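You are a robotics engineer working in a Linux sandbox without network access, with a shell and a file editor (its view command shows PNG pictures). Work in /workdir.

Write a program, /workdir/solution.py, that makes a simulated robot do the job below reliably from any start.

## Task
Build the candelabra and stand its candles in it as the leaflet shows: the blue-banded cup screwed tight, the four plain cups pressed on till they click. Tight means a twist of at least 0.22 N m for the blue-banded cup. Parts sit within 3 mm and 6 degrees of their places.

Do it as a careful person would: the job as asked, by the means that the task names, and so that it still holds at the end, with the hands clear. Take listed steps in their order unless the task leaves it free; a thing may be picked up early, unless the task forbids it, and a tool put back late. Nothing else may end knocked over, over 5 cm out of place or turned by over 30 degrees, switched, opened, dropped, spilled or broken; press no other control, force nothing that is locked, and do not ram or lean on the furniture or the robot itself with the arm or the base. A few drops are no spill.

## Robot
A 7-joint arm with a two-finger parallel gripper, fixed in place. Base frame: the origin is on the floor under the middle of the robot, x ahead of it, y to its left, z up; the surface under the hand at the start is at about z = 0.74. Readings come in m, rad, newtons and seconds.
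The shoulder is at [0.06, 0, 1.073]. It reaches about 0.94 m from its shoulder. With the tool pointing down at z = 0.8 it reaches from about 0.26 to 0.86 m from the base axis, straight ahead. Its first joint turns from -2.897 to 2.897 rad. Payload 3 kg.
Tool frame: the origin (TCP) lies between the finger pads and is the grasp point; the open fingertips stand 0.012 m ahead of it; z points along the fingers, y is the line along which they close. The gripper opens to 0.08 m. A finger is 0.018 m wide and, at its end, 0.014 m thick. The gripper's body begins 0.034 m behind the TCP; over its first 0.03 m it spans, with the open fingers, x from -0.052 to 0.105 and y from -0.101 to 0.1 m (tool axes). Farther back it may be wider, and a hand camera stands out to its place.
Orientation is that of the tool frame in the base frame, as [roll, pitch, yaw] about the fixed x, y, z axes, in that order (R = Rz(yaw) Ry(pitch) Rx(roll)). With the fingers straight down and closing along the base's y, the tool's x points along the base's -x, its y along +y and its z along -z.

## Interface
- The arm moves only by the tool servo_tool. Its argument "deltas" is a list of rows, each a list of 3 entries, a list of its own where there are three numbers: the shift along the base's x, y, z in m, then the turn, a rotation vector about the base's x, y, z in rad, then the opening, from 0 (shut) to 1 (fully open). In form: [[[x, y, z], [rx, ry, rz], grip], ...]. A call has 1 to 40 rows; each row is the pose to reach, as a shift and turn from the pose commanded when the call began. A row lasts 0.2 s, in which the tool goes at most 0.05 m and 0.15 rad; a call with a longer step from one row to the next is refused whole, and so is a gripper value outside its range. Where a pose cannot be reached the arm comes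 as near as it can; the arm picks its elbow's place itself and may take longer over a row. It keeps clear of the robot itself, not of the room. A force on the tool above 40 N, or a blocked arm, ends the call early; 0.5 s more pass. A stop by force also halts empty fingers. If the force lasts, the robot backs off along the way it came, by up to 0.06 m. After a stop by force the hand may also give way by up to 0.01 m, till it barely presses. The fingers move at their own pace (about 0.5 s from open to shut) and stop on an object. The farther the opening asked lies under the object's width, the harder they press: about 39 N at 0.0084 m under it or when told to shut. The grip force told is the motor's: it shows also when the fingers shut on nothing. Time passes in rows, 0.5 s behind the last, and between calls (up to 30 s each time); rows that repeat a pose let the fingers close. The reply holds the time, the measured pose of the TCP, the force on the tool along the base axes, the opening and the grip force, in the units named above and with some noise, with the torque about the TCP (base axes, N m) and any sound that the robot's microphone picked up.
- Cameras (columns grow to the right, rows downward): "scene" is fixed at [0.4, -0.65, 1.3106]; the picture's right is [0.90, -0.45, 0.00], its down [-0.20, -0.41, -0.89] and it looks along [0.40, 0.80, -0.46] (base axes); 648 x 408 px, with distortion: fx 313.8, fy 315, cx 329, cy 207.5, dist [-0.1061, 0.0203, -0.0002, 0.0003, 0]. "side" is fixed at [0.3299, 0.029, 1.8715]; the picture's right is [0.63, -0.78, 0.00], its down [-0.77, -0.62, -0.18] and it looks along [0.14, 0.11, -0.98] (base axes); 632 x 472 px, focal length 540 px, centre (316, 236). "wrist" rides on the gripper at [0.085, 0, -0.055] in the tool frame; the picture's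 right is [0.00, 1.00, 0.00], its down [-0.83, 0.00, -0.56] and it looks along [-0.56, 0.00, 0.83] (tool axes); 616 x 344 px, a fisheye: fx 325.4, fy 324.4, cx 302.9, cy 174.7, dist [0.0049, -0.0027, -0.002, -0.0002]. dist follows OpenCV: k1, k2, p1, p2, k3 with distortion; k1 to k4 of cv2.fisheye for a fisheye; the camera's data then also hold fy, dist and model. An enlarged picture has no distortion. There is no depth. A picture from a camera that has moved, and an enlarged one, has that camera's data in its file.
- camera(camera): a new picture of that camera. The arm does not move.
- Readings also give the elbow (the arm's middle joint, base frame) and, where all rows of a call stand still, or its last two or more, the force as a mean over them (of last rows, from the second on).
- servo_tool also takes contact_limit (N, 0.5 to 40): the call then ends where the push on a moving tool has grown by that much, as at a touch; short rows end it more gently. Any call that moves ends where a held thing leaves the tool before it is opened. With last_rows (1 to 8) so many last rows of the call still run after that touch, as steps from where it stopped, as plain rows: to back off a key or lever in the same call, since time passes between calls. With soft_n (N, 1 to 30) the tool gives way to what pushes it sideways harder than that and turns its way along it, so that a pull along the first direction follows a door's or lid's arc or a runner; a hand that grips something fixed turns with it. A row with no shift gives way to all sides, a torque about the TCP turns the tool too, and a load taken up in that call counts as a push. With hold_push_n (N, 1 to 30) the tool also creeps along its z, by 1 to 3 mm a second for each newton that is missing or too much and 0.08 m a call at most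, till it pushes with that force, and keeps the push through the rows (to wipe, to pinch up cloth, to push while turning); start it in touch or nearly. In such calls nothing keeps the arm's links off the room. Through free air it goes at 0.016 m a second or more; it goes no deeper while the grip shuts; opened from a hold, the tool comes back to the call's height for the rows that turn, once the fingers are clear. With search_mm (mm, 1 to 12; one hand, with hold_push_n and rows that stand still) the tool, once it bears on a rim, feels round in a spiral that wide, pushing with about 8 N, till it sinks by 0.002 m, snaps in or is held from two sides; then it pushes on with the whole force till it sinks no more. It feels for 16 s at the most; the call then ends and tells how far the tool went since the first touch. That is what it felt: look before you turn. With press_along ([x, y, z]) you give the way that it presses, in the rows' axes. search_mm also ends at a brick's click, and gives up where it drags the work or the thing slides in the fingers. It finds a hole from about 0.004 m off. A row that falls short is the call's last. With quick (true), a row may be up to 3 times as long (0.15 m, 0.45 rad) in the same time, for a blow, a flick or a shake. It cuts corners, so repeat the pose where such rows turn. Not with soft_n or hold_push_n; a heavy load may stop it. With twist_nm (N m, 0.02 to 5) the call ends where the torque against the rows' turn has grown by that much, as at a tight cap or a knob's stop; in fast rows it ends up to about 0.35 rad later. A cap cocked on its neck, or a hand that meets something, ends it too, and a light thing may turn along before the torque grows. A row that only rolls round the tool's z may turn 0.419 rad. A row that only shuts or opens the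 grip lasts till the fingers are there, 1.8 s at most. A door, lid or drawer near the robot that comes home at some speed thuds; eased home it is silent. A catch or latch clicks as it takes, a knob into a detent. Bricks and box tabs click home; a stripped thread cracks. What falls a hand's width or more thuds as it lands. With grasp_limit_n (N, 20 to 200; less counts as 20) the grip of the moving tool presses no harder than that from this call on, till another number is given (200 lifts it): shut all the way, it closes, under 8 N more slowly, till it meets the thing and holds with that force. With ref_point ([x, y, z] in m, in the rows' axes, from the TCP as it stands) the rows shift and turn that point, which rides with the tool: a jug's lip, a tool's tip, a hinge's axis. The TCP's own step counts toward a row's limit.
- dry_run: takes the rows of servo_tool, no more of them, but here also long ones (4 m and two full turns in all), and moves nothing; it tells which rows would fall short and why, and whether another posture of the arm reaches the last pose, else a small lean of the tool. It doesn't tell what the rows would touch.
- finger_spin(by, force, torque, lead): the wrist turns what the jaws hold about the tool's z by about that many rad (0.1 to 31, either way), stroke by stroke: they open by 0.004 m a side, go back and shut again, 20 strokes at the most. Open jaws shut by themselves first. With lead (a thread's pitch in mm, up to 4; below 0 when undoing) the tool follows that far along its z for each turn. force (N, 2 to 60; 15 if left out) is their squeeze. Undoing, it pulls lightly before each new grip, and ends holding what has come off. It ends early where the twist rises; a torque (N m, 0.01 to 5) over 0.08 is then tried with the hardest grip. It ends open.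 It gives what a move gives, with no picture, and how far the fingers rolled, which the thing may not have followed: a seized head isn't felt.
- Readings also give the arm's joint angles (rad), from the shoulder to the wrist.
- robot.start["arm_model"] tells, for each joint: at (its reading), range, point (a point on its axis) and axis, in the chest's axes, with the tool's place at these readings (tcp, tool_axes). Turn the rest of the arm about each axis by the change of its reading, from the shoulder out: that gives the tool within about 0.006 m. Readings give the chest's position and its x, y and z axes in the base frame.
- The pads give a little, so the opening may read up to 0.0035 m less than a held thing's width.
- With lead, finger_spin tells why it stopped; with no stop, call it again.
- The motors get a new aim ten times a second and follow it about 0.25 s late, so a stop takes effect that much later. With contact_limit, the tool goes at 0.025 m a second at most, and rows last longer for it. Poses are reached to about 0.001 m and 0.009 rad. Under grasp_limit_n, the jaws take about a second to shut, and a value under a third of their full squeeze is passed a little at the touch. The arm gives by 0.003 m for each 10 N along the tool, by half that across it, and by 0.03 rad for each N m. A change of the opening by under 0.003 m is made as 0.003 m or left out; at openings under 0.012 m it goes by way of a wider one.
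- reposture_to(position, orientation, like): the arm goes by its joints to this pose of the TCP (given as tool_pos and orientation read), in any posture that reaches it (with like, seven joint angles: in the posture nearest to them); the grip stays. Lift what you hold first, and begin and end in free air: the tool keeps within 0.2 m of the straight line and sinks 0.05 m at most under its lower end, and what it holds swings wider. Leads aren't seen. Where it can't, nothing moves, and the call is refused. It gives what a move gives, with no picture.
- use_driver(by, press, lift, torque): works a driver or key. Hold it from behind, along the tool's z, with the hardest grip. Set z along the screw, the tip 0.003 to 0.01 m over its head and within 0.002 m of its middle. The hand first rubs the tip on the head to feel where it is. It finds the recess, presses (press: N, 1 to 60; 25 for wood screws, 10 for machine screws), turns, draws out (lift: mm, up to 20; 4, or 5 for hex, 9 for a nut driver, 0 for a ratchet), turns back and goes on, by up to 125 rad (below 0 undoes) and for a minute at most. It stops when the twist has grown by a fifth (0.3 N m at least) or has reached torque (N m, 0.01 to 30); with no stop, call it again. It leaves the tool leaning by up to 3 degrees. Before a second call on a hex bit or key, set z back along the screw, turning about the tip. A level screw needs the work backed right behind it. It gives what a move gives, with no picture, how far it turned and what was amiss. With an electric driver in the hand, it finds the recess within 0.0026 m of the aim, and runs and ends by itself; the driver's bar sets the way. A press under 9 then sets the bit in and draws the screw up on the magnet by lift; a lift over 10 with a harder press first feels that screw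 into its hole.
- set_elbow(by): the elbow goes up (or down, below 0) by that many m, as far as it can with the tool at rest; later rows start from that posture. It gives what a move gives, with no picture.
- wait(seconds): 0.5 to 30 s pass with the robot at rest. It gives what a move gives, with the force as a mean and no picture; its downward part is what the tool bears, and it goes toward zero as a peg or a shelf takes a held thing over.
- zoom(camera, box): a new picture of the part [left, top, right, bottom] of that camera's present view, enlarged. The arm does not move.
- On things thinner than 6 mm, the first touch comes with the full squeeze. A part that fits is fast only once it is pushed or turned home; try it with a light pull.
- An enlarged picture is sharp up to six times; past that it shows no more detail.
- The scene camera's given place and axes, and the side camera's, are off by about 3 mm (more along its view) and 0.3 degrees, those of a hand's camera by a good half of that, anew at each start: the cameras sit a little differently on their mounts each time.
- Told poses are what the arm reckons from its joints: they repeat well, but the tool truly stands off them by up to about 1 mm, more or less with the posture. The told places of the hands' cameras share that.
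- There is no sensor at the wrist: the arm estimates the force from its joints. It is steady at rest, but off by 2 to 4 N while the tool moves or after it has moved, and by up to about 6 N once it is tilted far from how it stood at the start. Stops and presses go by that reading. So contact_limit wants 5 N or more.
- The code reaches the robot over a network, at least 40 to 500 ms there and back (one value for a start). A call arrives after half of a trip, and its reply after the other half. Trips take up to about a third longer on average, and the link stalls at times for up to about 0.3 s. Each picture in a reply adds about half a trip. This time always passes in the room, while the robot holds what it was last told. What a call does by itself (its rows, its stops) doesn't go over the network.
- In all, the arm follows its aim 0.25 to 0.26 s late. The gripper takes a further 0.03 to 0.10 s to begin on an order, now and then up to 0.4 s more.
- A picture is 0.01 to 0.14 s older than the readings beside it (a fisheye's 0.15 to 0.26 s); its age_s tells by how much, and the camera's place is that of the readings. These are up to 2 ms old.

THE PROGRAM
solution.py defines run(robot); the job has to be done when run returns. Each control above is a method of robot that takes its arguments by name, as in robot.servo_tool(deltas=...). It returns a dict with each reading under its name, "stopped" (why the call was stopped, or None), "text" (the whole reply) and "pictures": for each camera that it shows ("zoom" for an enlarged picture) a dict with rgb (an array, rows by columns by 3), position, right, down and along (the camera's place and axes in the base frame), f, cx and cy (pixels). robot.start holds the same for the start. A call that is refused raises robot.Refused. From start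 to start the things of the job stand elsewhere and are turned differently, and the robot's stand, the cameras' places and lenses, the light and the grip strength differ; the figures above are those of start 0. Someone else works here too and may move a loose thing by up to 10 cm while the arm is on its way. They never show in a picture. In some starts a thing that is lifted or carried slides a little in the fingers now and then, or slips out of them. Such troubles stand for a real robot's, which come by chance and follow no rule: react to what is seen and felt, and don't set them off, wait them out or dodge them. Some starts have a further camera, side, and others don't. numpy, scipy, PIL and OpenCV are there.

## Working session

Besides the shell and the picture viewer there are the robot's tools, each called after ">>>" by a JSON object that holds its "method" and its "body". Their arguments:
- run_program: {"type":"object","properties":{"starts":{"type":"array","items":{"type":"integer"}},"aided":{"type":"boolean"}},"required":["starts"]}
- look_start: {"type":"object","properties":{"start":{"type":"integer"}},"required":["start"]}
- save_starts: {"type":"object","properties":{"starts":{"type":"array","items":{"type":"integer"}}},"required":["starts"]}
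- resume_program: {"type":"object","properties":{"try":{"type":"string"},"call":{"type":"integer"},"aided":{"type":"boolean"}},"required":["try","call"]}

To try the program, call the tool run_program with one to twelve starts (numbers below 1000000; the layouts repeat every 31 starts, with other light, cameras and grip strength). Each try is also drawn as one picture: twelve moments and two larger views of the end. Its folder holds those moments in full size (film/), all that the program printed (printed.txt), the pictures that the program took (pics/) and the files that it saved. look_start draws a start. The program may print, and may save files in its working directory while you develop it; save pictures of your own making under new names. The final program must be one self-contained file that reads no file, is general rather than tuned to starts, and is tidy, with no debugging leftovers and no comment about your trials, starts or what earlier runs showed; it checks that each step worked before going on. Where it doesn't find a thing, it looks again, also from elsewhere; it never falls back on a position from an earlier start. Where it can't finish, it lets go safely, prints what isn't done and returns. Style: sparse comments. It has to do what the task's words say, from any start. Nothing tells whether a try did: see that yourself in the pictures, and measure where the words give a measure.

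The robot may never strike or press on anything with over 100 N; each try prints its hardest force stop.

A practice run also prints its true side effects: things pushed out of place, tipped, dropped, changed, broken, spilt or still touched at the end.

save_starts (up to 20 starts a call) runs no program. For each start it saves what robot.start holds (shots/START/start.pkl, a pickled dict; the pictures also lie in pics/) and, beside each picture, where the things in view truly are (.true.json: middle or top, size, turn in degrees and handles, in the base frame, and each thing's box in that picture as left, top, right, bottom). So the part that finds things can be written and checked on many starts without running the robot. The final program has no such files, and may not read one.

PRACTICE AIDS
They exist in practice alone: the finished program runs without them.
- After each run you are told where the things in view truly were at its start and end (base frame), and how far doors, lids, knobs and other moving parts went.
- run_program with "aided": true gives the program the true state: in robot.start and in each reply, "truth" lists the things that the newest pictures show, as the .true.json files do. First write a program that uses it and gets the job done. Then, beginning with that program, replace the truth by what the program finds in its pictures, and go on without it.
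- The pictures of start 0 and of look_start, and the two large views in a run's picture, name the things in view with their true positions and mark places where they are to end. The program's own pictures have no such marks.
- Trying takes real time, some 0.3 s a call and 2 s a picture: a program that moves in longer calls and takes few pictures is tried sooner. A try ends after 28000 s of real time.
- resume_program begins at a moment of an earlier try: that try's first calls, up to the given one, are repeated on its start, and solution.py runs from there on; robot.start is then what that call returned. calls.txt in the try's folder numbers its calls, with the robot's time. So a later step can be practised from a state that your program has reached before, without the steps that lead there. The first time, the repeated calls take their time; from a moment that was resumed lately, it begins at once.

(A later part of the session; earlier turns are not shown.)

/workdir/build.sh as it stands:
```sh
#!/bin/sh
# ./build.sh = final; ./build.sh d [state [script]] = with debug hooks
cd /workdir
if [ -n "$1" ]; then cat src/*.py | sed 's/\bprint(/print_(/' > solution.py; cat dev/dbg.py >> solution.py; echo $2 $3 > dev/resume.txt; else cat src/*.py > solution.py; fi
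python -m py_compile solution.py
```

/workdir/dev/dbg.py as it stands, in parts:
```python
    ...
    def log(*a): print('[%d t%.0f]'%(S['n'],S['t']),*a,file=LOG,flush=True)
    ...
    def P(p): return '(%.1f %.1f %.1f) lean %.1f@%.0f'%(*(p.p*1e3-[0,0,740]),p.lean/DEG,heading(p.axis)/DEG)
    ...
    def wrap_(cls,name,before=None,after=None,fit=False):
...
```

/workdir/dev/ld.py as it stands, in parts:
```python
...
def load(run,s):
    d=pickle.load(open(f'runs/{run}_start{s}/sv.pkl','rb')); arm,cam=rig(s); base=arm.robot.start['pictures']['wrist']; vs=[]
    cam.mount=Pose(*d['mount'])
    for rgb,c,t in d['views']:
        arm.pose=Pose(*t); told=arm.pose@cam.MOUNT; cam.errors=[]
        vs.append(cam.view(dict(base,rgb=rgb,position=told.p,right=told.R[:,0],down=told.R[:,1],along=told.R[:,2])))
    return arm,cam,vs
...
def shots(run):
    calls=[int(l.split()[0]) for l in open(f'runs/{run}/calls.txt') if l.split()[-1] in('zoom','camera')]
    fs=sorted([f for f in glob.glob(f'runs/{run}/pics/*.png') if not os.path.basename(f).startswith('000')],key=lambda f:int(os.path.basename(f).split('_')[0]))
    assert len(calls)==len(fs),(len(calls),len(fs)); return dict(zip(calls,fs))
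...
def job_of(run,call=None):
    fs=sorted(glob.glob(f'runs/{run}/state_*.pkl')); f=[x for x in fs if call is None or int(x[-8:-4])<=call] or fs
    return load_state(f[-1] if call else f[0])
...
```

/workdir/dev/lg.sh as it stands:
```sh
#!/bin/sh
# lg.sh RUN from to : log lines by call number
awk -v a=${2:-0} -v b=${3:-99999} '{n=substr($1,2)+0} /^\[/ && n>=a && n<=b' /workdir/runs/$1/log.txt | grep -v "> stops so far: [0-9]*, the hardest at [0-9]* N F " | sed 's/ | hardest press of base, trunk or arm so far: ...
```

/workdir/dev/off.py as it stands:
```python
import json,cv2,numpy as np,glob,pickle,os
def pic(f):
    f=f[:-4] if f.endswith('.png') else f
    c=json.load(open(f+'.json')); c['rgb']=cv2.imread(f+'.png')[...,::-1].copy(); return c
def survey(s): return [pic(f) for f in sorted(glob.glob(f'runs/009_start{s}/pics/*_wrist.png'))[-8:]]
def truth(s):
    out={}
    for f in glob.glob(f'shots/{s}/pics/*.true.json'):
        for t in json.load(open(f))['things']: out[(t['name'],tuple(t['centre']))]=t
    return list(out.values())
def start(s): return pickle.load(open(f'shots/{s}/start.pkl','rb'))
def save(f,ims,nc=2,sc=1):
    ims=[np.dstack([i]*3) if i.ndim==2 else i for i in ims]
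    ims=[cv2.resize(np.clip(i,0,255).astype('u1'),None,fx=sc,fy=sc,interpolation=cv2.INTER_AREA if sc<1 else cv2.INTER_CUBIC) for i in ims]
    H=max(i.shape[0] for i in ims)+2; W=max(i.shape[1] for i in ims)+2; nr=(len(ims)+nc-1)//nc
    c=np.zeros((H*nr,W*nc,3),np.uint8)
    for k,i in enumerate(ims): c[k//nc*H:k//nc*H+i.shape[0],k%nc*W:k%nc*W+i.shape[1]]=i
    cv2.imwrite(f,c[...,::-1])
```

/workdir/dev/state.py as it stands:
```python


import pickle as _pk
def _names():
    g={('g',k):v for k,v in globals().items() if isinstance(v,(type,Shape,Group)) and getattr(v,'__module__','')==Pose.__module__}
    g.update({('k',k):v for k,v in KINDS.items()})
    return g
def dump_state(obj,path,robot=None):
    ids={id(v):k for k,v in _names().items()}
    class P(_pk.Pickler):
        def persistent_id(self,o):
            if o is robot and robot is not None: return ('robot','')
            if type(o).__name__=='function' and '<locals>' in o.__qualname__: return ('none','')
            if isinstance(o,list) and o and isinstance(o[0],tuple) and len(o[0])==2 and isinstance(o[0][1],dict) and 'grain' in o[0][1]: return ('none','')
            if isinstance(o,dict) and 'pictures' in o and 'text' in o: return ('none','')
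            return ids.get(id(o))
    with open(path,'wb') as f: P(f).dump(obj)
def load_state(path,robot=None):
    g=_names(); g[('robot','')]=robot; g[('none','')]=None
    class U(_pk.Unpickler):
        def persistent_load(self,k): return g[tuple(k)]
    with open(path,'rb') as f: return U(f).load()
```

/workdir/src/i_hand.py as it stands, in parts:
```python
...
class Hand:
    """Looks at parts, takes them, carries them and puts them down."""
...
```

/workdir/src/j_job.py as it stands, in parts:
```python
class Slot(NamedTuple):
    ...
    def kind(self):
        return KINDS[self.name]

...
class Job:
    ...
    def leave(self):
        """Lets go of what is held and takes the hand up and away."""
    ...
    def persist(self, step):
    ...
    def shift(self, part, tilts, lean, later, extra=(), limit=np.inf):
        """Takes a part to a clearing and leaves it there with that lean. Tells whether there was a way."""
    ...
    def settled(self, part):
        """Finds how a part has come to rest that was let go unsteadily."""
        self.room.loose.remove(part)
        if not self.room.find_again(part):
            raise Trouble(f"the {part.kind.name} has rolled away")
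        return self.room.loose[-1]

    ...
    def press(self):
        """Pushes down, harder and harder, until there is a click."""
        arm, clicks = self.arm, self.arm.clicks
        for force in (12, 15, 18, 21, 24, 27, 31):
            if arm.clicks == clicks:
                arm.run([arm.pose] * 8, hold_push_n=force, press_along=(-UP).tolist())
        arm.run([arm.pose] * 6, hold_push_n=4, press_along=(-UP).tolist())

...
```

```bash
cd /workdir && W=170 dev/lg.sh 042_start8 592 | grep -E "GRASP|RELEASE|PRINT|TWIST|SET_A" | cut -c1-130
```

```text
[593 t1514] SET_ASIDE plain cup (125.7 425.2 14.3) lean 87.3@130
[599 t1530] GRASP plain cup (111.1 444.2 23.7) f130 t-0 w29.6 22N q [ 0.9  0.5  0.4  2.5 -0.7  0.3 -0.3]
[605 t1547] RELEASE (552.0 95.7 24.5) f141 t-0 part (570.6 80.1 14.3) lean 87.6@140 w29.6 q [ 0.1  0.5  0.1  2.4 -0.1  0.3 -2.2]
[608 t1560] TWISTED False [ 0.2  0.   0.1  2.5 -1.   0.5  1.8] [ 0.2  0.5 -0.   2.3 -1.6  0.4  2.1] [ 1.1  0.8 -0.8  2.5 -0.4 -0.1
[616 t1578] GRASP plain cup (551.3 96.2 17.4) f-40 t30 w30.0 22N q [ 1.1  0.8 -0.8  2.5 -0.5 -0.1  1.7]
[622 t1593] RELEASE (557.6 90.2 26.4) f-60 t-57 part (556.3 92.5 0.8) lean 0.0@-165 w30.0 q [ 0.4  0.9 -0.5  1.8  1.1  1.6  0.3]
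[625 t1603] TWISTED False [ 1.1  0.4 -0.9  2.4  0.6  0.6  0.6] [ 0.9  0.6 -0.6  2.3  0.8  0.5  0.4] [ 0.2  0.5 -0.   2.3  0.   0.3
[633 t1621] GRASP plain cup (557.2 92.6 27.2) f-45 t0 w29.3 22N q [ 0.2  0.5  0.   2.3 -0.   0.3  1. ]
[645 t1648] RELEASE (598.3 310.1 162.7) f-45 t0 part (598.2 310.5 135.8) lean 0.1@-164 w28.9 q [ 0.4  0.4  0.1  1.9 -0.1  0.8  1.4
[655 t1671] GRASP blue candle (800.1 186.3 86.4) f-45 t-0 w20.3 22N q [ 0.2  1.   0.1  1.2 -0.1  1.   1. ]
[663 t1689] RELEASE (526.5 411.5 233.6) f-49 t-2 part (526.4 411.5 153.8) lean 0.2@69 w20.3 q [ 0.6  0.3  0.2  1.9 -0.   0.9  1.6]
[673 t1714] GRASP blue candle (765.0 225.0 86.8) f60 t-0 w20.3 23N q [ 0.1  0.9  0.3  1.3 -0.3  0.9 -0.6]
[682 t1734] RELEASE (424.1 340.7 233.7) f58 t-1 part (423.9 340.8 153.2) lean 0.0@-44 w20.3 q [ 0.3 -0.   0.5  2.3 -0.   0.8 -0.2]
[692 t1759] GRASP blue candle (693.4 303.3 86.7) f-180 t0 w20.3 22N q [ 0.2  0.8  0.3  1.6 -0.3  0.8 -2.5]
[700 t1776] RELEASE (495.0 238.3 234.0) f179 t-1 part (494.8 238.2 153.7) lean 1.0@7 w20.3 q [ 0.1 -0.   0.4  2.4  0.   0.8 -2.6]
[710 t1797] GRASP blue candle (836.5 146.3 87.3) f180 t-12 w20.3 22N q [ 0.1  1.   0.2  1.3 -0.3  0.7 -2.8]
[718 t1815] RELEASE (595.9 310.3 234.3) f-180 t-13 part (597.1 310.4 154.0) lean 0.0@-173 w20.3 q [ 0.3  0.3  0.3  2.1 -0.3  0.7 -
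[728 t1841] GRASP cream candle (686.8 54.2 17.2) f18 t20 w20.3 22N q [ 0.1  0.7  0.   2.   0.7  0.1 -0.8]
[733 t1855] RELEASE (663.3 50.3 79.1) f-62 t-70 part (660.0 55.7 0.8) lean 0.0@-25 w20.3 q [-0.1  1.1 -0.1  1.2  0.9  1.8  0.6]
[741 t1873] GRASP cream candle (659.7 55.5 80.8) f-60 t0 w20.3 22N q [ 0.5  0.6 -0.4  2.   0.4  0.6  0.9]
[749 t1891] RELEASE (510.7 325.2 276.0) f-54 t-1 part (510.8 324.8 195.8) lean 0.4@113 w20.3 q [ 0.8  0.1 -0.2  2.1  0.   1.   1.5
```

View /workdir/runs/042_start8/film.png

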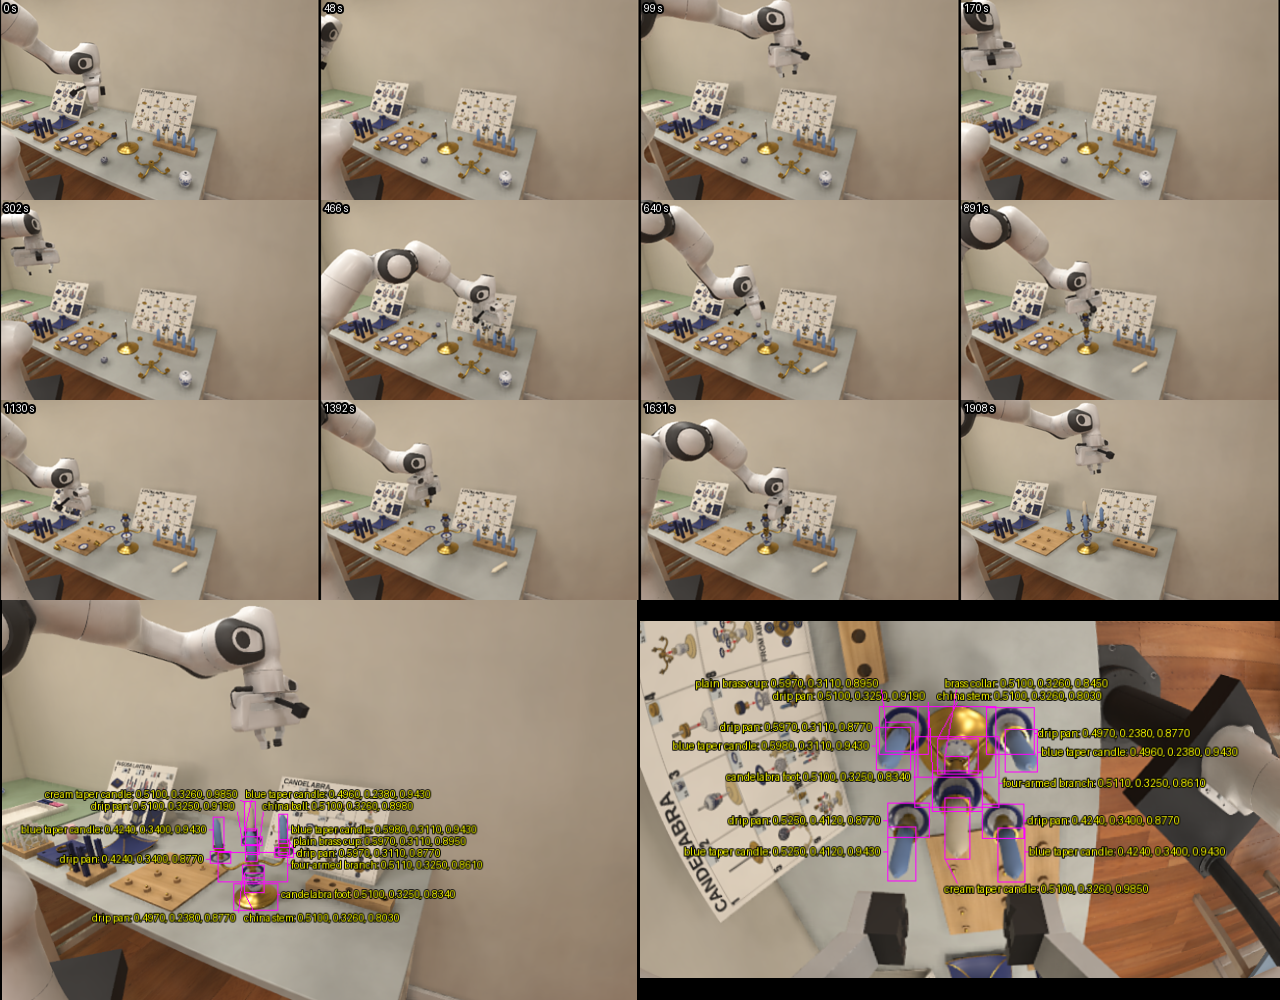

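```bash
cd /workdir && cat > dev/s_fault.py <<'E'
# practice only: leaves steps undone on purpose, to exercise the redoing
import pickle
SETS={4:'collar',1:'screw',8:'press'}
me=SETS[min(SETS,key=lambda s:np.linalg.norm(np.array(pickle.load(open(f'/workdir/shots/{s}/start.pkl','rb'))['tool_pos'])-proxy.start['tool_pos']))]
Job.ATTEMPTS=5
job.persist(job.get_ready)
def once(name,value,when=lambda *a:True,skip=0):
    f=getattr(Job,name); n=[skip]
    def g(self,*a):
        if when(*a):
            n[0]-=1
            if n[0]==-1: log('FAULT',name); return value
        return f(self,*a)
    setattr(Job,name,g)
for nm in ('press_rim','unscrew','retake'):
    wrap_(Job,nm,lambda s,*a,nm=nm:log('CALL',nm))
last=19
if me=='collar':
    part=next(p for p in job.room.loose if p.kind.name=='collar')
    if job.shift(part,(30,),90,Hand.TURNING): log('LAID',P(job.settled(part).pose))
    last=3
if me=='screw':
    once('screw',False); _s=Job.seated; k=[0]
    def seated(self,slot):
        if slot.name=='blue-banded cup' and slot in self.fast and k[0]<2: k[0]+=1; log('FAULT seated'); return False
        return _s(self,slot)
    Job.seated=seated; last=7
if me=='press':
    once('press',None); _f=Job.fasten; k=[0]
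    def fasten(self,slot):
        _f(self,slot)
        if slot.name=='plain cup' and slot.arm==1 and not k[0]: k[0]=1; self.fast.discard(slot); log('FAULT unheard')
    Job.fasten=fasten; last=12
job.persist(job.make_room)
while len(job.done)<last: job.persist(job.go_on)
job.leave()
E
./build.sh d && echo "script /workdir/dev/s_fault.py" > dev/resume.txt
```

```text
(no output)
```

>>> {"method": "run_program", "body": {"starts": [1,4,8], "aided": true}}

```text
start 1: the program ran to its end; ended at 1799 s after 758 calls; force stops 0; side effects: none; picture: runs/043_start1/film.png
truly, at the start (base frame, m): candelabra foot middle [0.454, 0.297, 0.834], turned -133.0 degrees; china stem middle [0.796, -0.032, 0.775], turned -27.0 degrees; brass collar middle [0.354, 0.209, 0.747], turned 113.0 degrees; four-armed branch middle [0.644, 0.055, 0.765], turned 1.0 degrees; china ball middle [0.42, 0.178, 0.756], turned -80.0 degrees; drip pan middle [0.149, 0.438, 0.765], turned -44.0 degrees; blue taper candle middle [0.723, 0.26, 0.796], turned -39.0 degrees; drip pan middle [0.212, 0.377, 0.765], turned -44.0 degrees; blue taper candle middle [0.764, 0.226, 0.796], turned -39.0 degrees; drip pan middle [0.275, 0.317, 0.765], turned -44.0 degrees; blue taper candle middle [0.805, 0.192, 0.796], turned -39.0 degrees; drip pan middle [0.234, 0.464, 0.765], turned -44.0 degrees; blue taper candle middle [0.641, 0.327, 0.796], turned -39.0 degrees; drip pan middle [0.298, 0.403, 0.765], turned -44.0 degrees; cream taper candle middle [0.682, 0.293, 0.796], turned -39.0 degrees; plain brass cup middle [0.311, 0.599, 0.754], turned -143.0 degrees
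truly, at the end (base frame, m): candelabra foot middle [0.454, 0.297, 0.834], turned -133.0 degrees; china stem middle [0.454, 0.298, 0.803], turned -20.0 degrees; brass collar middle [0.454, 0.298, 0.845], turned 151.0 degrees; four-armed branch middle [0.455, 0.297, 0.861], turned -9.0 degrees; china ball middle [0.455, 0.297, 0.898], turned -44.0 degrees; drip pan middle [0.455, 0.298, 0.919], turned -37.0 degrees; blue taper candle middle [0.723, 0.26, 0.796], turned -39.0 degrees; drip pan middle [0.212, 0.377, 0.765], turned -44.0 degrees; blue taper candle middle [0.764, 0.226, 0.796], turned -39.0 degrees; drip pan middle [0.275, 0.317, 0.765], turned -44.0 degrees; blue taper candle middle [0.805, 0.192, 0.796], turned -39.0 degrees; drip pan middle [0.542, 0.284, 0.877], turned 2.0 degrees; blue taper candle middle [0.641, 0.327, 0.796], turned -39.0 degrees; drip pan middle [0.298, 0.403, 0.765], turned -44.0 degrees; cream taper candle middle [0.682, 0.293, 0.796], turned -39.0 degrees; plain brass cup middle [0.311, 0.599, 0.754], turned -143.0 degrees
[262] Trouble: the fingers missed the collar
[456] Trouble: the blue-banded cup in the middle is not home yet
[567] Trouble: the blue-banded cup in the middle is not home yet

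start 4: the program ran to its end; ended at 431 s after 198 calls; force stops 0; side effects: none; picture: runs/043_start4/film.png
truly, at the start (base frame, m): candelabra foot middle [0.577, 0.355, 0.834], turned -47.0 degrees; china stem middle [0.722, -0.09, 0.775], turned -51.0 degrees; brass collar middle [0.425, 0.313, 0.747], turned -119.0 degrees; four-armed branch middle [0.664, 0.085, 0.765], turned 144.0 degrees; china ball middle [0.494, 0.237, 0.756], turned -179.0 degrees; drip pan middle [0.211, 0.511, 0.765], turned -45.0 degrees; blue taper candle middle [0.796, 0.21, 0.796], turned -49.0 degrees; drip pan middle [0.272, 0.449, 0.765], turned -45.0 degrees; blue taper candle middle [0.83, 0.17, 0.796], turned -49.0 degrees; drip pan middle [0.334, 0.387, 0.765], turned -45.0 degrees; blue taper candle middle [0.865, 0.13, 0.796], turned -49.0 degrees; drip pan middle [0.296, 0.535, 0.765], turned -45.0 degrees; blue taper candle middle [0.726, 0.29, 0.796], turned -49.0 degrees; drip pan middle [0.359, 0.473, 0.765], turned -45.0 degrees; cream taper candle middle [0.761, 0.25, 0.796], turned -49.0 degrees; plain brass cup middle [0.19, 0.438, 0.754], turned 8.0 degrees
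truly, at the end (base frame, m): candelabra foot middle [0.577, 0.355, 0.834], turned -47.0 degrees; china stem middle [0.722, -0.09, 0.775], turned -51.0 degrees; brass collar middle [0.427, 0.307, 0.747], turned -139.0 degrees; four-armed branch middle [0.664, 0.085, 0.765], turned 144.0 degrees; china ball middle [0.494, 0.237, 0.756], turned -179.0 degrees; drip pan middle [0.211, 0.511, 0.765], turned -45.0 degrees; blue taper candle middle [0.796, 0.21, 0.796], turned -49.0 degrees; drip pan middle [0.272, 0.449, 0.765], turned -45.0 degrees; blue taper candle middle [0.83, 0.17, 0.796], turned -49.0 degrees; drip pan middle [0.334, 0.387, 0.765], turned -45.0 degrees; blue taper candle middle [0.865, 0.13, 0.796], turned -49.0 degrees; drip pan middle [0.296, 0.535, 0.765], turned -45.0 degrees; blue taper candle middle [0.726, 0.29, 0.796], turned -49.0 degrees; drip pan middle [0.359, 0.473, 0.765], turned -45.0 degrees; cream taper candle middle [0.761, 0.25, 0.796], turned -49.0 degrees; plain brass cup middle [0.19, 0.438, 0.754], turned 8.0 degrees
STOP 198 Dropped('the part slipped out of the fingers') ['           ~~~~~~~~^^^^^^^^^^^^^^^^^^^^^^^^^^^^^^^^^^^^^^^^^^^^^^^^^', '  File "solution.py", line 536, in run', '    raise Dropped("the part slipped out of the fingers")']

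start 8: the program ran to its end; ended at 2546 s after 1194 calls; force stops 0; side effects: cand cup1 is still touched; picture: runs/043_start8/film.png
truly, at the start (base frame, m): candelabra foot middle [0.511, 0.325, 0.834], turned -59.0 degrees; china stem middle [0.691, -0.036, 0.775], turned -141.0 degrees; brass collar middle [0.6, 0.391, 0.747], turned -44.0 degrees; four-armed branch middle [0.586, 0.111, 0.765], turned 129.0 degrees; china ball middle [0.372, 0.24, 0.756], turned 142.0 degrees; drip pan middle [0.14, 0.511, 0.765], turned -45.0 degrees; blue taper candle middle [0.765, 0.225, 0.796], turned -47.0 degrees; drip pan middle [0.201, 0.449, 0.765], turned -45.0 degrees; blue taper candle middle [0.801, 0.186, 0.796], turned -47.0 degrees; drip pan middle [0.263, 0.388, 0.765], turned -45.0 degrees; blue taper candle middle [0.837, 0.147, 0.796], turned -47.0 degrees; drip pan middle [0.225, 0.535, 0.765], turned -45.0 degrees; blue taper candle middle [0.693, 0.303, 0.796], turned -47.0 degrees; drip pan middle [0.288, 0.473, 0.765], turned -45.0 degrees; cream taper candle middle [0.729, 0.264, 0.796], turned -47.0 degrees; plain brass cup middle [0.114, 0.439, 0.754], turned -140.0 degrees
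truly, at the end (base frame, m): candelabra foot middle [0.511, 0.326, 0.834], turned -60.0 degrees; china stem middle [0.511, 0.326, 0.803], turned -168.0 degrees; brass collar middle [0.511, 0.326, 0.845], turned 64.0 degrees; four-armed branch middle [0.511, 0.326, 0.861], turned 169.0 degrees; china ball middle [0.511, 0.325, 0.898], turned 140.0 degrees; drip pan middle [0.511, 0.326, 0.919], turned -42.0 degrees; blue taper candle middle [0.765, 0.225, 0.796], turned -47.0 degrees; drip pan middle [0.494, 0.24, 0.877], turned -18.0 degrees; blue taper candle middle [0.801, 0.186, 0.796], turned -47.0 degrees; drip pan middle [0.597, 0.308, 0.877], turned -62.0 degrees; blue taper candle middle [0.837, 0.147, 0.796], turned -47.0 degrees; drip pan middle [0.528, 0.413, 0.877], turned -35.0 degrees; blue taper candle middle [0.693, 0.303, 0.796], turned -47.0 degrees; drip pan middle [0.425, 0.343, 0.877], turned -93.0 degrees; cream taper candle middle [0.729, 0.264, 0.796], turned -47.0 degrees; plain brass cup middle [0.114, 0.439, 0.754], turned -140.0 degrees
[438] Trouble: the plain cup on arm 1 is not home yet
[586] Trouble: the plain cup on arm 2 is not home yet
[726] Trouble: 31 is not a number from 1 to 30
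[888] Trouble: 31 is not a number from 1 to 30
[1042] Trouble: 31 is not a number from 1 to 30
[1194] Trouble: 31 is not a number from 1 to 30
STOP 1194 Trouble('too many attempts') ['           ~^^^^^^^^^^^^^', '  File "solution.py", line 1605, in persist', '    raise Trouble("too many attempts")']
```

```bash
cd /workdir && echo == 1; W=175 dev/lg.sh 043_start1 255 265;  W=175 dev/lg.sh 043_start1 445 760 | grep -vE "SURVEY|shut w|follow_foot|seat |TWISTED|hub off" | head -48; echo == 4;  W=175 dev/lg.sh 043_start4 183 200
```

```text
== 1
[257 t560] sight collar 0.97 (354.1 208.8 0.1) lean 0.4@-171 [-1.1 -1.8 -1. ]
[260 t567] shut w0.0
[262 t570] PRINT Trouble: the fingers missed the collar
[262 t570] RECOVER (1,) w42.5 (354.1 206.6 76.1) f-60 t-39
[446 t903] GRASP blue-banded cup (232.8 573.7 38.0) f-165 t-0 w34.7 31N q [ 0.8  0.7  0.4  2.  -0.5  0.6 -1.8]
[449 t910] review 0.91 d [-1.   0.1  1.3] turn [-0.1 -0.3 -0. ] w34.7
[451 t913] lower from (454.7 296.5 196.0) lean 0.9@108
[452 t916]   <servo_tool> stopped in row 11: touch F [-0.1 -0.4  2.2] z213.3 w34.7 
[452 t916] lowered True 4.9 (454.8 297.1 184.0) lean 0.9@108 F [-0.1 -0.4  2.2]
[452 t916] FAULT screw
[452 t916] RELEASE (455.5 297.6 213.3) f-158 t-0 part (454.8 297.1 184.0) lean 0.9@108 w34.7 q [ 0.2  0.   0.4  2.4 -0.   0.7 -2.9]
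[456 t922] sight blue-banded cup 0.89 (454.9 297.4 184.5) lean 0.4@34 [0.3 0.3 5.3]
[456 t922] PRINT Trouble: the blue-banded cup in the middle is not home yet
[456 t922] RECOVER (1,) w46.0 (494.5 310.4 296.5) f-160 t11
[549 t1066] sight blue-banded cup 0.88 (454.5 297.1 184.5) lean 0.4@-33 [-0.4 -0.2  0. ]
[549 t1066] CALL retake
[552 t1071] sight blue-banded cup 0.89 (454.4 297.2 184.4) lean 0.6@-39 [-0.1  0.  -0.1]
[555 t1078] GRASP blue-banded cup (454.5 297.1 212.1) f120 t0 w34.3 31N q [ 0.9  0.  -0.3  2.4  0.   0.7 -1.5]
[555 t1078] lower from (454.4 297.4 184.1) lean 0.7@-70
[556 t1080]   <servo_tool> stopped in row 5: touch F [-0.9  1.7  1.9] z211.9 w33.9 
[556 t1080] lowered True 4.8 (454.2 297.6 183.9) lean 0.8@-61 F [-0.9  1.7  1.9]
[557 t1120]   <finger_spin> fingers rolled: 10.001 | strokes: 5 F [0.5 1.3 2.2] z210.1 w52.3 [ 0.6  0.   0.1  2.4  0.   0.7 -0.9]
[559 t1162]   <finger_spin> fingers rolled: 10.001 | strokes: 5 F [1.2 0.6 2.1] z208.8 w54.6 [ 0.4  0.   0.2  2.4 -0.   0.7 -0.6]
[561 t1194]   <finger_spin> fingers rolled: 5.463 | strokes: 4 | stopped: the twist at the wrist rose to the torque asked for F [ 2.  -1.   1.2] z207.8 w55.0 [ 0.4  0.   0.2  
[563 t1211]   <finger_spin> fingers rolled: 0.192 | strokes: 2 | stopped: the twist at the wrist rose to the torque asked for F [1.2 0.  1.5] z207.6 w53.8 [ 0.4  0.   0.3  2.4
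[563 t1211] RELEASE (454.4 297.4 207.6) f93 t0 part (454.3 297.6 179.6) lean 0.6@-64 w53.8 q [ 0.4  0.   0.3  2.4 -0.   0.7 -1. ]
[567 t1217] sight blue-banded cup 0.88 (454.6 297.5 178.7) lean 0.4@-63 [ 0.1  0.3 -0.4]
[567 t1217] FAULT seated
[567 t1217] PRINT Trouble: the blue-banded cup in the middle is not home yet
[567 t1217] RECOVER (2,) w46.0 (461.6 256.6 296.5) f100 t11
[708 t1461] sight blue-banded cup 0.91 (454.0 297.3 179.1) lean 0.5@-51 [-0.5 -0.2  0.4]
[708 t1461] FAULT seated
[708 t1461] CALL retake
[711 t1465] sight blue-banded cup 0.89 (454.2 297.3 179.0) lean 0.6@-48 [ 0.2  0.  -0.1]
[714 t1473] GRASP blue-banded cup (454.8 296.8 206.4) f120 t-1 w35.1 31N q [ 1.2  0.  -0.5  2.4  0.   0.7 -1.5]
[714 t1473] CALL unscrew
[715 t1532]   <finger_spin> fingers rolled: -12.008 | strokes: 6 F [ 0.6 -0.4  1.4] z208.5 w53.8 [ 0.6  0.   0.1  2.4 -0.   0.7 -0.9]
[716 t1595]   <finger_spin> fingers rolled: -12.008 | strokes: 6 F [-0.3 -1.2  1. ] z211.2 w51.9 [ 0.4  0.   0.2  2.4 -0.   0.7 -0.3]
[717 t1604]   <finger_spin> fingers rolled: -2.967 | strokes: 2 | stopped: it has come off its thread and is still held F [ 1.  -0.9 -0.5] z216.6 w33.9 [ 0.4  0.   0.3  2.4 -0
[720 t1608] review 0.91 d [-0.3 -0.1 -0.2] turn [ 0.2 -0.8  0. ] w33.9
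[722 t1611] lower from (454.1 297.4 195.9) lean 0.4@42
[724 t1616]   <servo_tool> stopped in row 5: touch F [0.1 0.4 2. ] z211.7 w33.9 
[724 t1616] lowered True 4.8 (454.4 297.0 183.9) lean 0.4@42 F [0.1 0.4 2. ]
[725 t1647]   <finger_spin> fingers rolled: 10.001 | strokes: 4 F [0.6 1.3 1.5] z209.8 w52.3 [ 0.4  0.   0.3  2.4 -0.   0.7  0.5]
[727 t1692]   <finger_spin> fingers rolled: 10.001 | strokes: 5 F [1.3 0.3 3.1] z208.8 w54.2 [ 0.3  0.   0.3  2.4  0.   0.7 -0.7]
[729 t1724]   <finger_spin> fingers rolled: 5.585 | strokes: 4 | stopped: the twist at the wrist rose to the torque asked for F [ 1.3 -2.1  0.3] z207.9 w53.4 [0.3 0.  0.3 2.4 
[731 t1742]   <finger_spin> fingers rolled: 0.384 | strokes: 2 | stopped: the twist at the wrist rose to the torque asked for F [1.6 0.2 0.5] z207.9 w54.6 [ 0.3  0.   0.3  2.4
[731 t1742] RELEASE (454.6 297.4 207.9) f75 t-1 part (454.6 297.2 180.1) lean 0.4@79 w54.6 q [ 0.3  0.   0.3  2.4 -0.   0.8 -0.6]
[735 t1748] sight blue-banded cup 0.88 (454.4 297.6 178.7) lean 0.3@-94 [-0.5  0.4 -0.5]
[735 t1748] == done go_on blue-banded cup in the middle real 1065 cpu 334
[737 t1751] sight branch 0.70 (454.8 298.0 111.7) lean 0.4@8 [ 0.4  0.  -0.6]
[737 t1751] follow_arms -0.6
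== 4
[183 t392] SURVEY table 0.7414 {'foot': 1, 'pan': 5, 'stem': 1, 'branch': 1, 'plain cup': 4, 'collar': 1, 'ball': 1, 'blue-banded cup': 1, 'blue candle': 4, 'cream candle': 1}
[188 t406] == done get_ready table 740.0 real 277 cpu 135
[189 t412] TWISTED False [ 1.2 -0.3 -0.6  2.6  0.5  0.6 -1.3] [ 1.3  0.6 -0.6  2.4  1.8  0.7 -2.4] [ 0.6  0.5  0.1  2.4  1.7  0.4 -2.5] -1.00 [0 0 0 0 0] [0 0 0 0 0]
[194 t421] sight collar 0.94 (424.9 313.3 -0.2) lean 0.2@-137 [-1.2  0.9 -0.3]
[197 t429] shut w29.2
[197 t429] GRASP collar (425.3 311.2 17.4) f90 t30 w29.2 26N q [ 0.7  0.5  0.   2.4  1.7  0.4 -2.5]
[198 t431]   <servo_tool> stopped in row 6: the held thing left the tool; the commanded pose is now the measured one F [ 0.8 -1.4 -1.2] z66.5 w0.0 
[198 t431] Traceback (most recent call last):
```

```bash
cd /workdir && W=160 dev/lg.sh 043_start8 428 727 | grep -vE "SURVEY|shut w|follow_foot|seat |TWISTED|hub off|review" | head -70
```

```text
[428 t1080] lower from (526.6 412.0 153.3) lean 0.5@154
[430 t1085] lowered True 0.7 (525.9 412.3 137.4) lean 0.6@177 F [-0.5 -1.8  5.1]
[430 t1085] FAULT press
[430 t1085] RELEASE (525.7 412.6 164.1) f-58 t0 part (525.9 412.3 137.4) lean 0.6@177 w30.0 q [ 1.6  0.7 -1.   1.9  0.7  0.9  1.3]
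[438 t1101] sight plain cup 0.93 (526.3 412.5 137.4) lean 0.3@-153 [-0.1  0.5  0.7]
[438 t1101] PRINT Trouble: the plain cup on arm 1 is not home yet
[438 t1101] RECOVER (1,) w40.2 (494.8 438.3 251.7) f-40 t11
[531 t1265] sight branch 0.77 (509.5 325.7 111.2) lean 0.2@83 [-1.6 -0.2 -0.8]
[531 t1265] follow_arms -0.1
[534 t1273] sight plain cup 0.95 (525.9 412.5 138.2) lean 0.2@-7 [-0.7  0.1  0.7]
[534 t1273] CALL press_rim
[538 t1285]   <servo_tool> stopped in row 23: touch F [ 1.6 -0.1  2.2] z187.7 w14.4 
[539 t1287]   <servo_tool>  F [-1.2 -2.7 12.7] z187.5 w15.2 
[540 t1290]   <servo_tool>  F [-0.5 -1.4 14.4] z187.4 w15.2 
[541 t1292]   <servo_tool>  F [-0.8 -3.7 18. ] z187.3 w15.2 
[542 t1294]   <servo_tool> heard: snap F [-1.4 -4.8 21.5] z186.3 w15.2 
[543 t1296]   <servo_tool>  F [ 1.2 -0.3  4.7] z186.5 w14.4 
[546 t1301] sight plain cup 0.97 (525.9 412.5 136.4) lean 0.2@-11 [ 0.1 -0.  -1.7]
[546 t1301] == done go_on plain cup on arm 1 real 795 cpu 230
[552 t1323] sight plain cup 0.94 (311.4 737.9 13.6) lean 86.8@-129 [ 0.6 -0.5 -0.8]
[555 t1330] GRASP plain cup (295.1 718.3 17.6) f51 t30 w30.0 22N q [ 1.4  1.  -0.2  1.6 -0.5  0.1  0.9]
[561 t1349] RELEASE (661.4 53.7 26.1) f-60 t-57 part (660.0 56.1 0.4) lean 0.0@74 w30.0 q [-0.   1.  -0.2  1.4  0.8  1.6  0.5]
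[566 t1359] sight plain cup 0.92 (660.3 55.7 0.7) lean 0.4@142 [ 0.3 -0.4  0.3]
[569 t1367] GRASP plain cup (660.1 55.6 27.8) f-60 t0 w30.4 22N q [ 0.5  0.7 -0.4  2.   0.5  0.6  0.8]
[575 t1380] lower from (424.4 341.1 153.3) lean 0.0@109
[577 t1386]   <servo_tool> stopped in row 7: touch F [ 1.3 -1.1  3.3] z165.3 w30.4 
[577 t1386] lowered True 0.9 (424.5 341.3 137.6) lean 0.0@109 F [ 1.3 -1.1  3.3]
[578 t1388]   <servo_tool>  F [-1.  -3.7 12.2] z165.1 w30.4 
[579 t1390]   <servo_tool>  F [-1.3 -4.  14.3] z165.0 w30.4 
[580 t1393]   <servo_tool>  F [-2.7 -5.7 18.8] z164.9 w30.4 
[581 t1395]   <servo_tool> heard: snap F [-3.7 -4.9 18.7] z163.6 w30.4 
[582 t1397]   <servo_tool>  F [ 1.3 -0.1  2.7] z163.6 w30.4 
[582 t1397] RELEASE (424.8 341.6 163.6) f-47 t0 part (424.9 341.6 135.9) lean 0.0@177 w30.4 q [ 1.   0.1 -0.3  2.4  0.1  0.6  1.5]
[584 t1400] FAULT unheard
[586 t1403] sight plain cup 0.92 (424.7 341.6 136.4) lean 0.3@-175 [ 0.2  0.5 -0.3]
[586 t1403] PRINT Trouble: the plain cup on arm 2 is not home yet
[586 t1403] RECOVER (1,) w40.6 (394.7 367.8 252.3) f-40 t11
[712 t1642] sight branch 0.76 (511.2 327.0 111.4) lean 0.2@83 [-0.1  0.8 -0.5]
[712 t1642] follow_arms -0.5
[715 t1650] sight plain cup 0.96 (424.2 342.4 136.5) lean 0.2@-91 [-0.7  0.   0.1]
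[715 t1650] CALL press_rim
[719 t1662]   <servo_tool> stopped in row 23: touch F [ 2.2 -0.5  1.9] z186.6 w14.4 
[720 t1664]   <servo_tool>  F [-0.1 -2.5 10.4] z186.6 w14.4 
[721 t1666]   <servo_tool>  F [-0.8 -3.1 15.1] z186.5 w14.4 
[722 t1669]   <servo_tool>  F [-1.8 -3.8 17.5] z186.5 w14.4 
[723 t1671]   <servo_tool>  F [-2.6 -4.4 20.3] z186.2 w14.4 
[724 t1674]   <servo_tool>  F [-2.5 -2.9 23.6] z186.1 w14.4 
[725 t1676]   <servo_tool>  F [-3.  -3.9 26. ] z186.1 w14.4 
[726 t1676] REFUSED servo_tool 31 is not a number from 1 to 30
[726 t1676] Traceback (most recent call last):
[726 t1676] PRINT Trouble: 31 is not a number from 1 to 30
[726 t1676] RECOVER (2,) w14.4 (424.6 343.1 186.1) f30 t0
```

```bash
cd /workdir && sed -i 's/for force in (12, 15, 18, 21, 24, 27, 31):/for force in (12, 15, 18, 21, 24, 27, 30):/' src/j_job.py && W=175 dev/lg.sh 043_start1 255 372 | grep -E "collar|follow_foot" | cut -c1-170; echo; for f in runs/0[34]*/log.txt; do grep -H -B1 -E "GRASP collar|missed the collar" $f | grep -E "GRASP|missed" | sed 's/runs\///; s/\/log.txt//; s/ q \[.*//' ; done | awk '{print $1,$5,$6,$7,$8,$9,$10,$11}' | sed 's/:\[[0-9]*//' | column -c 200; python dev/at.py 2>&1 | tail -1; cat dev/crops.py | head -20
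```

```text
[257 t560] sight collar 0.97 (354.1 208.8 0.1) lean 0.4@-171 [-1.1 -1.8 -1. ]
[262 t570] PRINT Trouble: the fingers missed the collar
[267 t581] follow_foot 0.5558007 [0. 0. 0.]
[355 t706] SURVEY table 0.7409 {'pan': 5, 'branch': 1, 'ball': 1, 'blue-banded cup': 1, 'plain cup': 4, 'collar': 1, 'blue candle': 4, 'cream candle': 1} cpu 198
[358 t716] sight collar 0.84 (390.7 139.5 3.0) lean 1.2@-83 [-0.1  0.4 -1.2]
[361 t723] GRASP collar (391.1 141.1 20.7) f90 t-39 w29.3 31N q [ 0.1  0.5  0.4  2.5 -1.   1.  -0.1]

ValueError: max() iterable argument is empty
# crops.py run,from,to,x,y[,half] : crops of wide pictures round a place
exec(open('dev/ld.py').read())
ims=[]
for spec in sys.argv[1:]:
    run,a,b,x,y,*h=spec.split(','); job=job_of(run); sh=shots(run); P=np.array([float(x)/1e3,float(y)/1e3,.755]); h=int(h[0]) if h else 50
    for n,f in sh.items():
        if int(a)<=n<=int(b) and 'wrist' in f:
            v=view_of(job,f,.08); u,w=v.project(P)
            if v.inside(u,w):
                im=np.pad(v.rgb.astype('u1'),((h,h),(h,h),(0,0)))[int(w):int(w)+2*h,int(u):int(u)+2*h]
                im=cv2.resize(im,(250,250),interpolation=cv2.INTER_CUBIC); cv2.circle(im,(125,125),2,(255,0,0),-1); ims.append(text(im,'%s %d'%(run[-7:],n)))
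save('pics/t.png',ims,min(6,len(ims)))bash: column: command not found
```

```bash
cd /workdir && python - <<'E'
import glob,re
rows=[]
for f in sorted(glob.glob('runs/0[34]*/log.txt')):
    L=open(f).read().split('\n')
    for i,l in enumerate(L):
        m=re.search(r'GRASP collar \(\S+ \S+ (\S+)\) f\S+ t(\S+) w(\S+) (\d+)N',l)
        if m and m[2]=='-39':
            nxt=next((x for x in L[i+1:] if 'RELEASE' in x or 'PRINT' in x or 'STAGED' in x),'')
            rows.append((float(m[1]),float(m[3]),f[5:-8],'ok' if 'RELEASE' in nxt else nxt[-45:]))
        if 'missed the collar' in l: rows.append((0,0,f[5:-8],'missed'))
print(' '.join('%.1f/%.1f'%r[:2] for r in sorted(rows) if r[3]=='ok'))
for r in sorted(rows):
    if r[3]!='ok': print(r)
E
grep -h "get_ready table" runs/0[34]*/log.txt | awk '{printf "%s ",$7}'; python - <<'E'
import glob,re,collections
c=collections.Counter(); n=collections.Counter()
for f in sorted(glob.glob('/workdir/runs/0[34]*/log.txt')):
    L=open(f).read().split('\n')
    for i,l in enumerate(L):
        m=re.search(r'GRASP (.*?) \(\S+ \S+ (\S+)\) f\S+ t(\S+) w(\S+) (\d+)N',l)
        if m:
            nxt=next((x for x in L[i+1:] if 'RELEASE' in x or 'PRINT' in x or 'STAGED' in x),'')
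            k=(m[1],abs(round(int(m[3])/10))*10, round(float(m[2])/3)*3 if m[1]=='plain cup' else 0); n[k]+=1; c[k]+='slipped' in nxt
print(); print('; '.join('%s t%d z%d: %d/%d'%(*k,c[k],n[k]) for k in sorted(n) if n[k]>3 or c[k]))
E
```

```text
15.8/29.3 16.2/29.3 16.2/29.3 16.3/31.1 16.4/30.4 16.5/29.3 16.8/31.3 16.9/29.2 16.9/29.3 17.0/29.2 17.0/29.3 17.0/31.1 17.1/29.2 17.2/31.1 17.2/31.3 17.3/29.1 17.3/31.0 17.4/30.5 17.4/31.1 17.5/30.0 17.5/31.3 17.6/31.1 17.7/29.1 17.7/29.2 17.7/30.4 18.1/29.2 18.3/29.0 18.3/29.0 18.4/29.1 19.7/31.2 20.0/29.3 20.4/30.0 20.4/31.2 20.6/28.9 20.6/30.8 20.6/30.8 20.7/29.3
(0, 0, '034_start43', 'missed')
(0, 0, '043_start1', 'missed')
(16.9, 31.3, '036_start35', 'GED DROP collar (509.7 331.9 256.5) f-73 t-40')
(17.1, 28.9, '033_start11', ' the place for the collar is not where it was')
(17.4, 29.2, '038_start18', ' Trouble: the part slipped out of the fingers')
(21.0, 29.0, '036_start45', 'GED DROP collar (374.7 268.3 254.5) f122 t-39')
740.7 740.4 739.8 739.2 740.1 740.1 738.9 740.4 740.6 739.6 740.4 739.9 739.0 740.1 738.9 740.1 740.4 739.4 739.8 739.8 740.5 740.5 740.2 739.9 739.4 739.3 740.9 740.4 739.6 740.4 740.9 740.2 740.0 740.2 739.5 740.6 740.7 739.4 740.0 740.3 740.5 740.1 739.7 740.9 740.2 740.0 740.6 740.9 740.0 740.4 
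ball t0 z0: 1/45; ball t10 z0: 0/14; blue candle t0 z0: 0/85; blue candle t10 z0: 0/32; blue candle t20 z0: 0/9; blue-banded cup t0 z0: 2/43; blue-banded cup t10 z0: 0/7; branch t0 z0: 2/40; collar t10 z0: 0/6; collar t40 z0: 1/41; cream candle t0 z0: 0/18; cream candle t10 z0: 1/11; pan t0 z0: 3/177; plain cup t0 z15: 0/9; plain cup t0 z18: 4/66; plain cup t0 z24: 4/27; plain cup t0 z27: 10/141; plain cup t10 z15: 1/2; plain cup t10 z18: 1/11; plain cup t10 z27: 0/4; plain cup t20 z15: 1/3; plain cup t20 z18: 0/7; plain cup t30 z15: 1/10; plain cup t30 z18: 6/116; plain cup t30 z21: 1/7; plain cup t30 z24: 1/8; plain cup t40 z15: 1/1; stem t30 z0: 0/8; stem t40 z0: 1/53
```

```bash
cd /workdir && grep -n -E "collar|RECOVER" runs/034_start43/log.txt | cut -c1-150 | grep -v SURVEY | head; cat > dev/t6.py <<'E'
exec(open('dev/ld.py').read())
job=job_of('043_start1',256); sh=shots('043_start1'); print([(k,v[-14:]) for k,v in sh.items() if 250<k<275])
E
python dev/t6.py; sed -n 256,264p runs/043_start1/calls.txt; grep -h -c "" runs/043_start1/calls.txt; ls runs/043_start1
```

```text
14:[181 t304] RECOVER (1,) w0.0 (334.0 397.7 159.9) f111 t0
47:[338 t599] sight collar 0.99 (423.8 337.7 0.4) lean 0.3@-75 [ 0.6  2.8 -0.2]
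49:[343 t610] PRINT collar in the middle: the fingers missed the collar
50:[343 t610] RECOVER (1,) w42.1 (421.7 337.3 72.6) f-165 t-39
59:[439 t751] sight collar 1.00 (352.4 382.1 0.2) lean 0.4@180 [-0.9  1.6 -0.4]
60:[442 t760] sight collar 0.98 (352.7 382.5 0.2) lean 0.3@-125 [ 0.3  0.4 -0. ]
62:[445 t767] GRASP collar (351.2 384.6 17.6) f135 t-39 w31.1 33N q [ 1.2  0.6 -0.1  2.2 -0.9  0.8 -0.5]
68:[458 t796] sight collar 0.87 (478.7 444.3 98.5) lean 0.1@88 [-0.3  0.2  0. ]
69:[458 t796] == done fit collar in the middle  real 458 cpu 150
223:[746 t1576] RECOVER (1,) w0.0 (623.1 63.6 67.9) f165 t0
[(254, 's/296_zoom.png'), (257, 's/300_zoom.png'), (267, 's/310_zoom.png'), (271, '/314_wrist.png'), (274, '/318_wrist.png')]
256 560.3 s servo_tool
257 560.4 s zoom
258 562.3 s servo_tool
259 565.8 s servo_tool
260 567.2 s servo_tool
261 568.6 s servo_tool
262 570.4 s servo_tool
263 571.6 s wait
264 574.6 s servo_tool
758
calls.txt
film
film.png
fits
log.txt
pics
printed.txt
solution.py
state_0185.pkl
state_0235.pkl
state_0254.pkl
state_0374.pkl
state_0392.pkl
state_0422.pkl
state_0440.pkl
state_0735.pkl
state_0756.pkl
```

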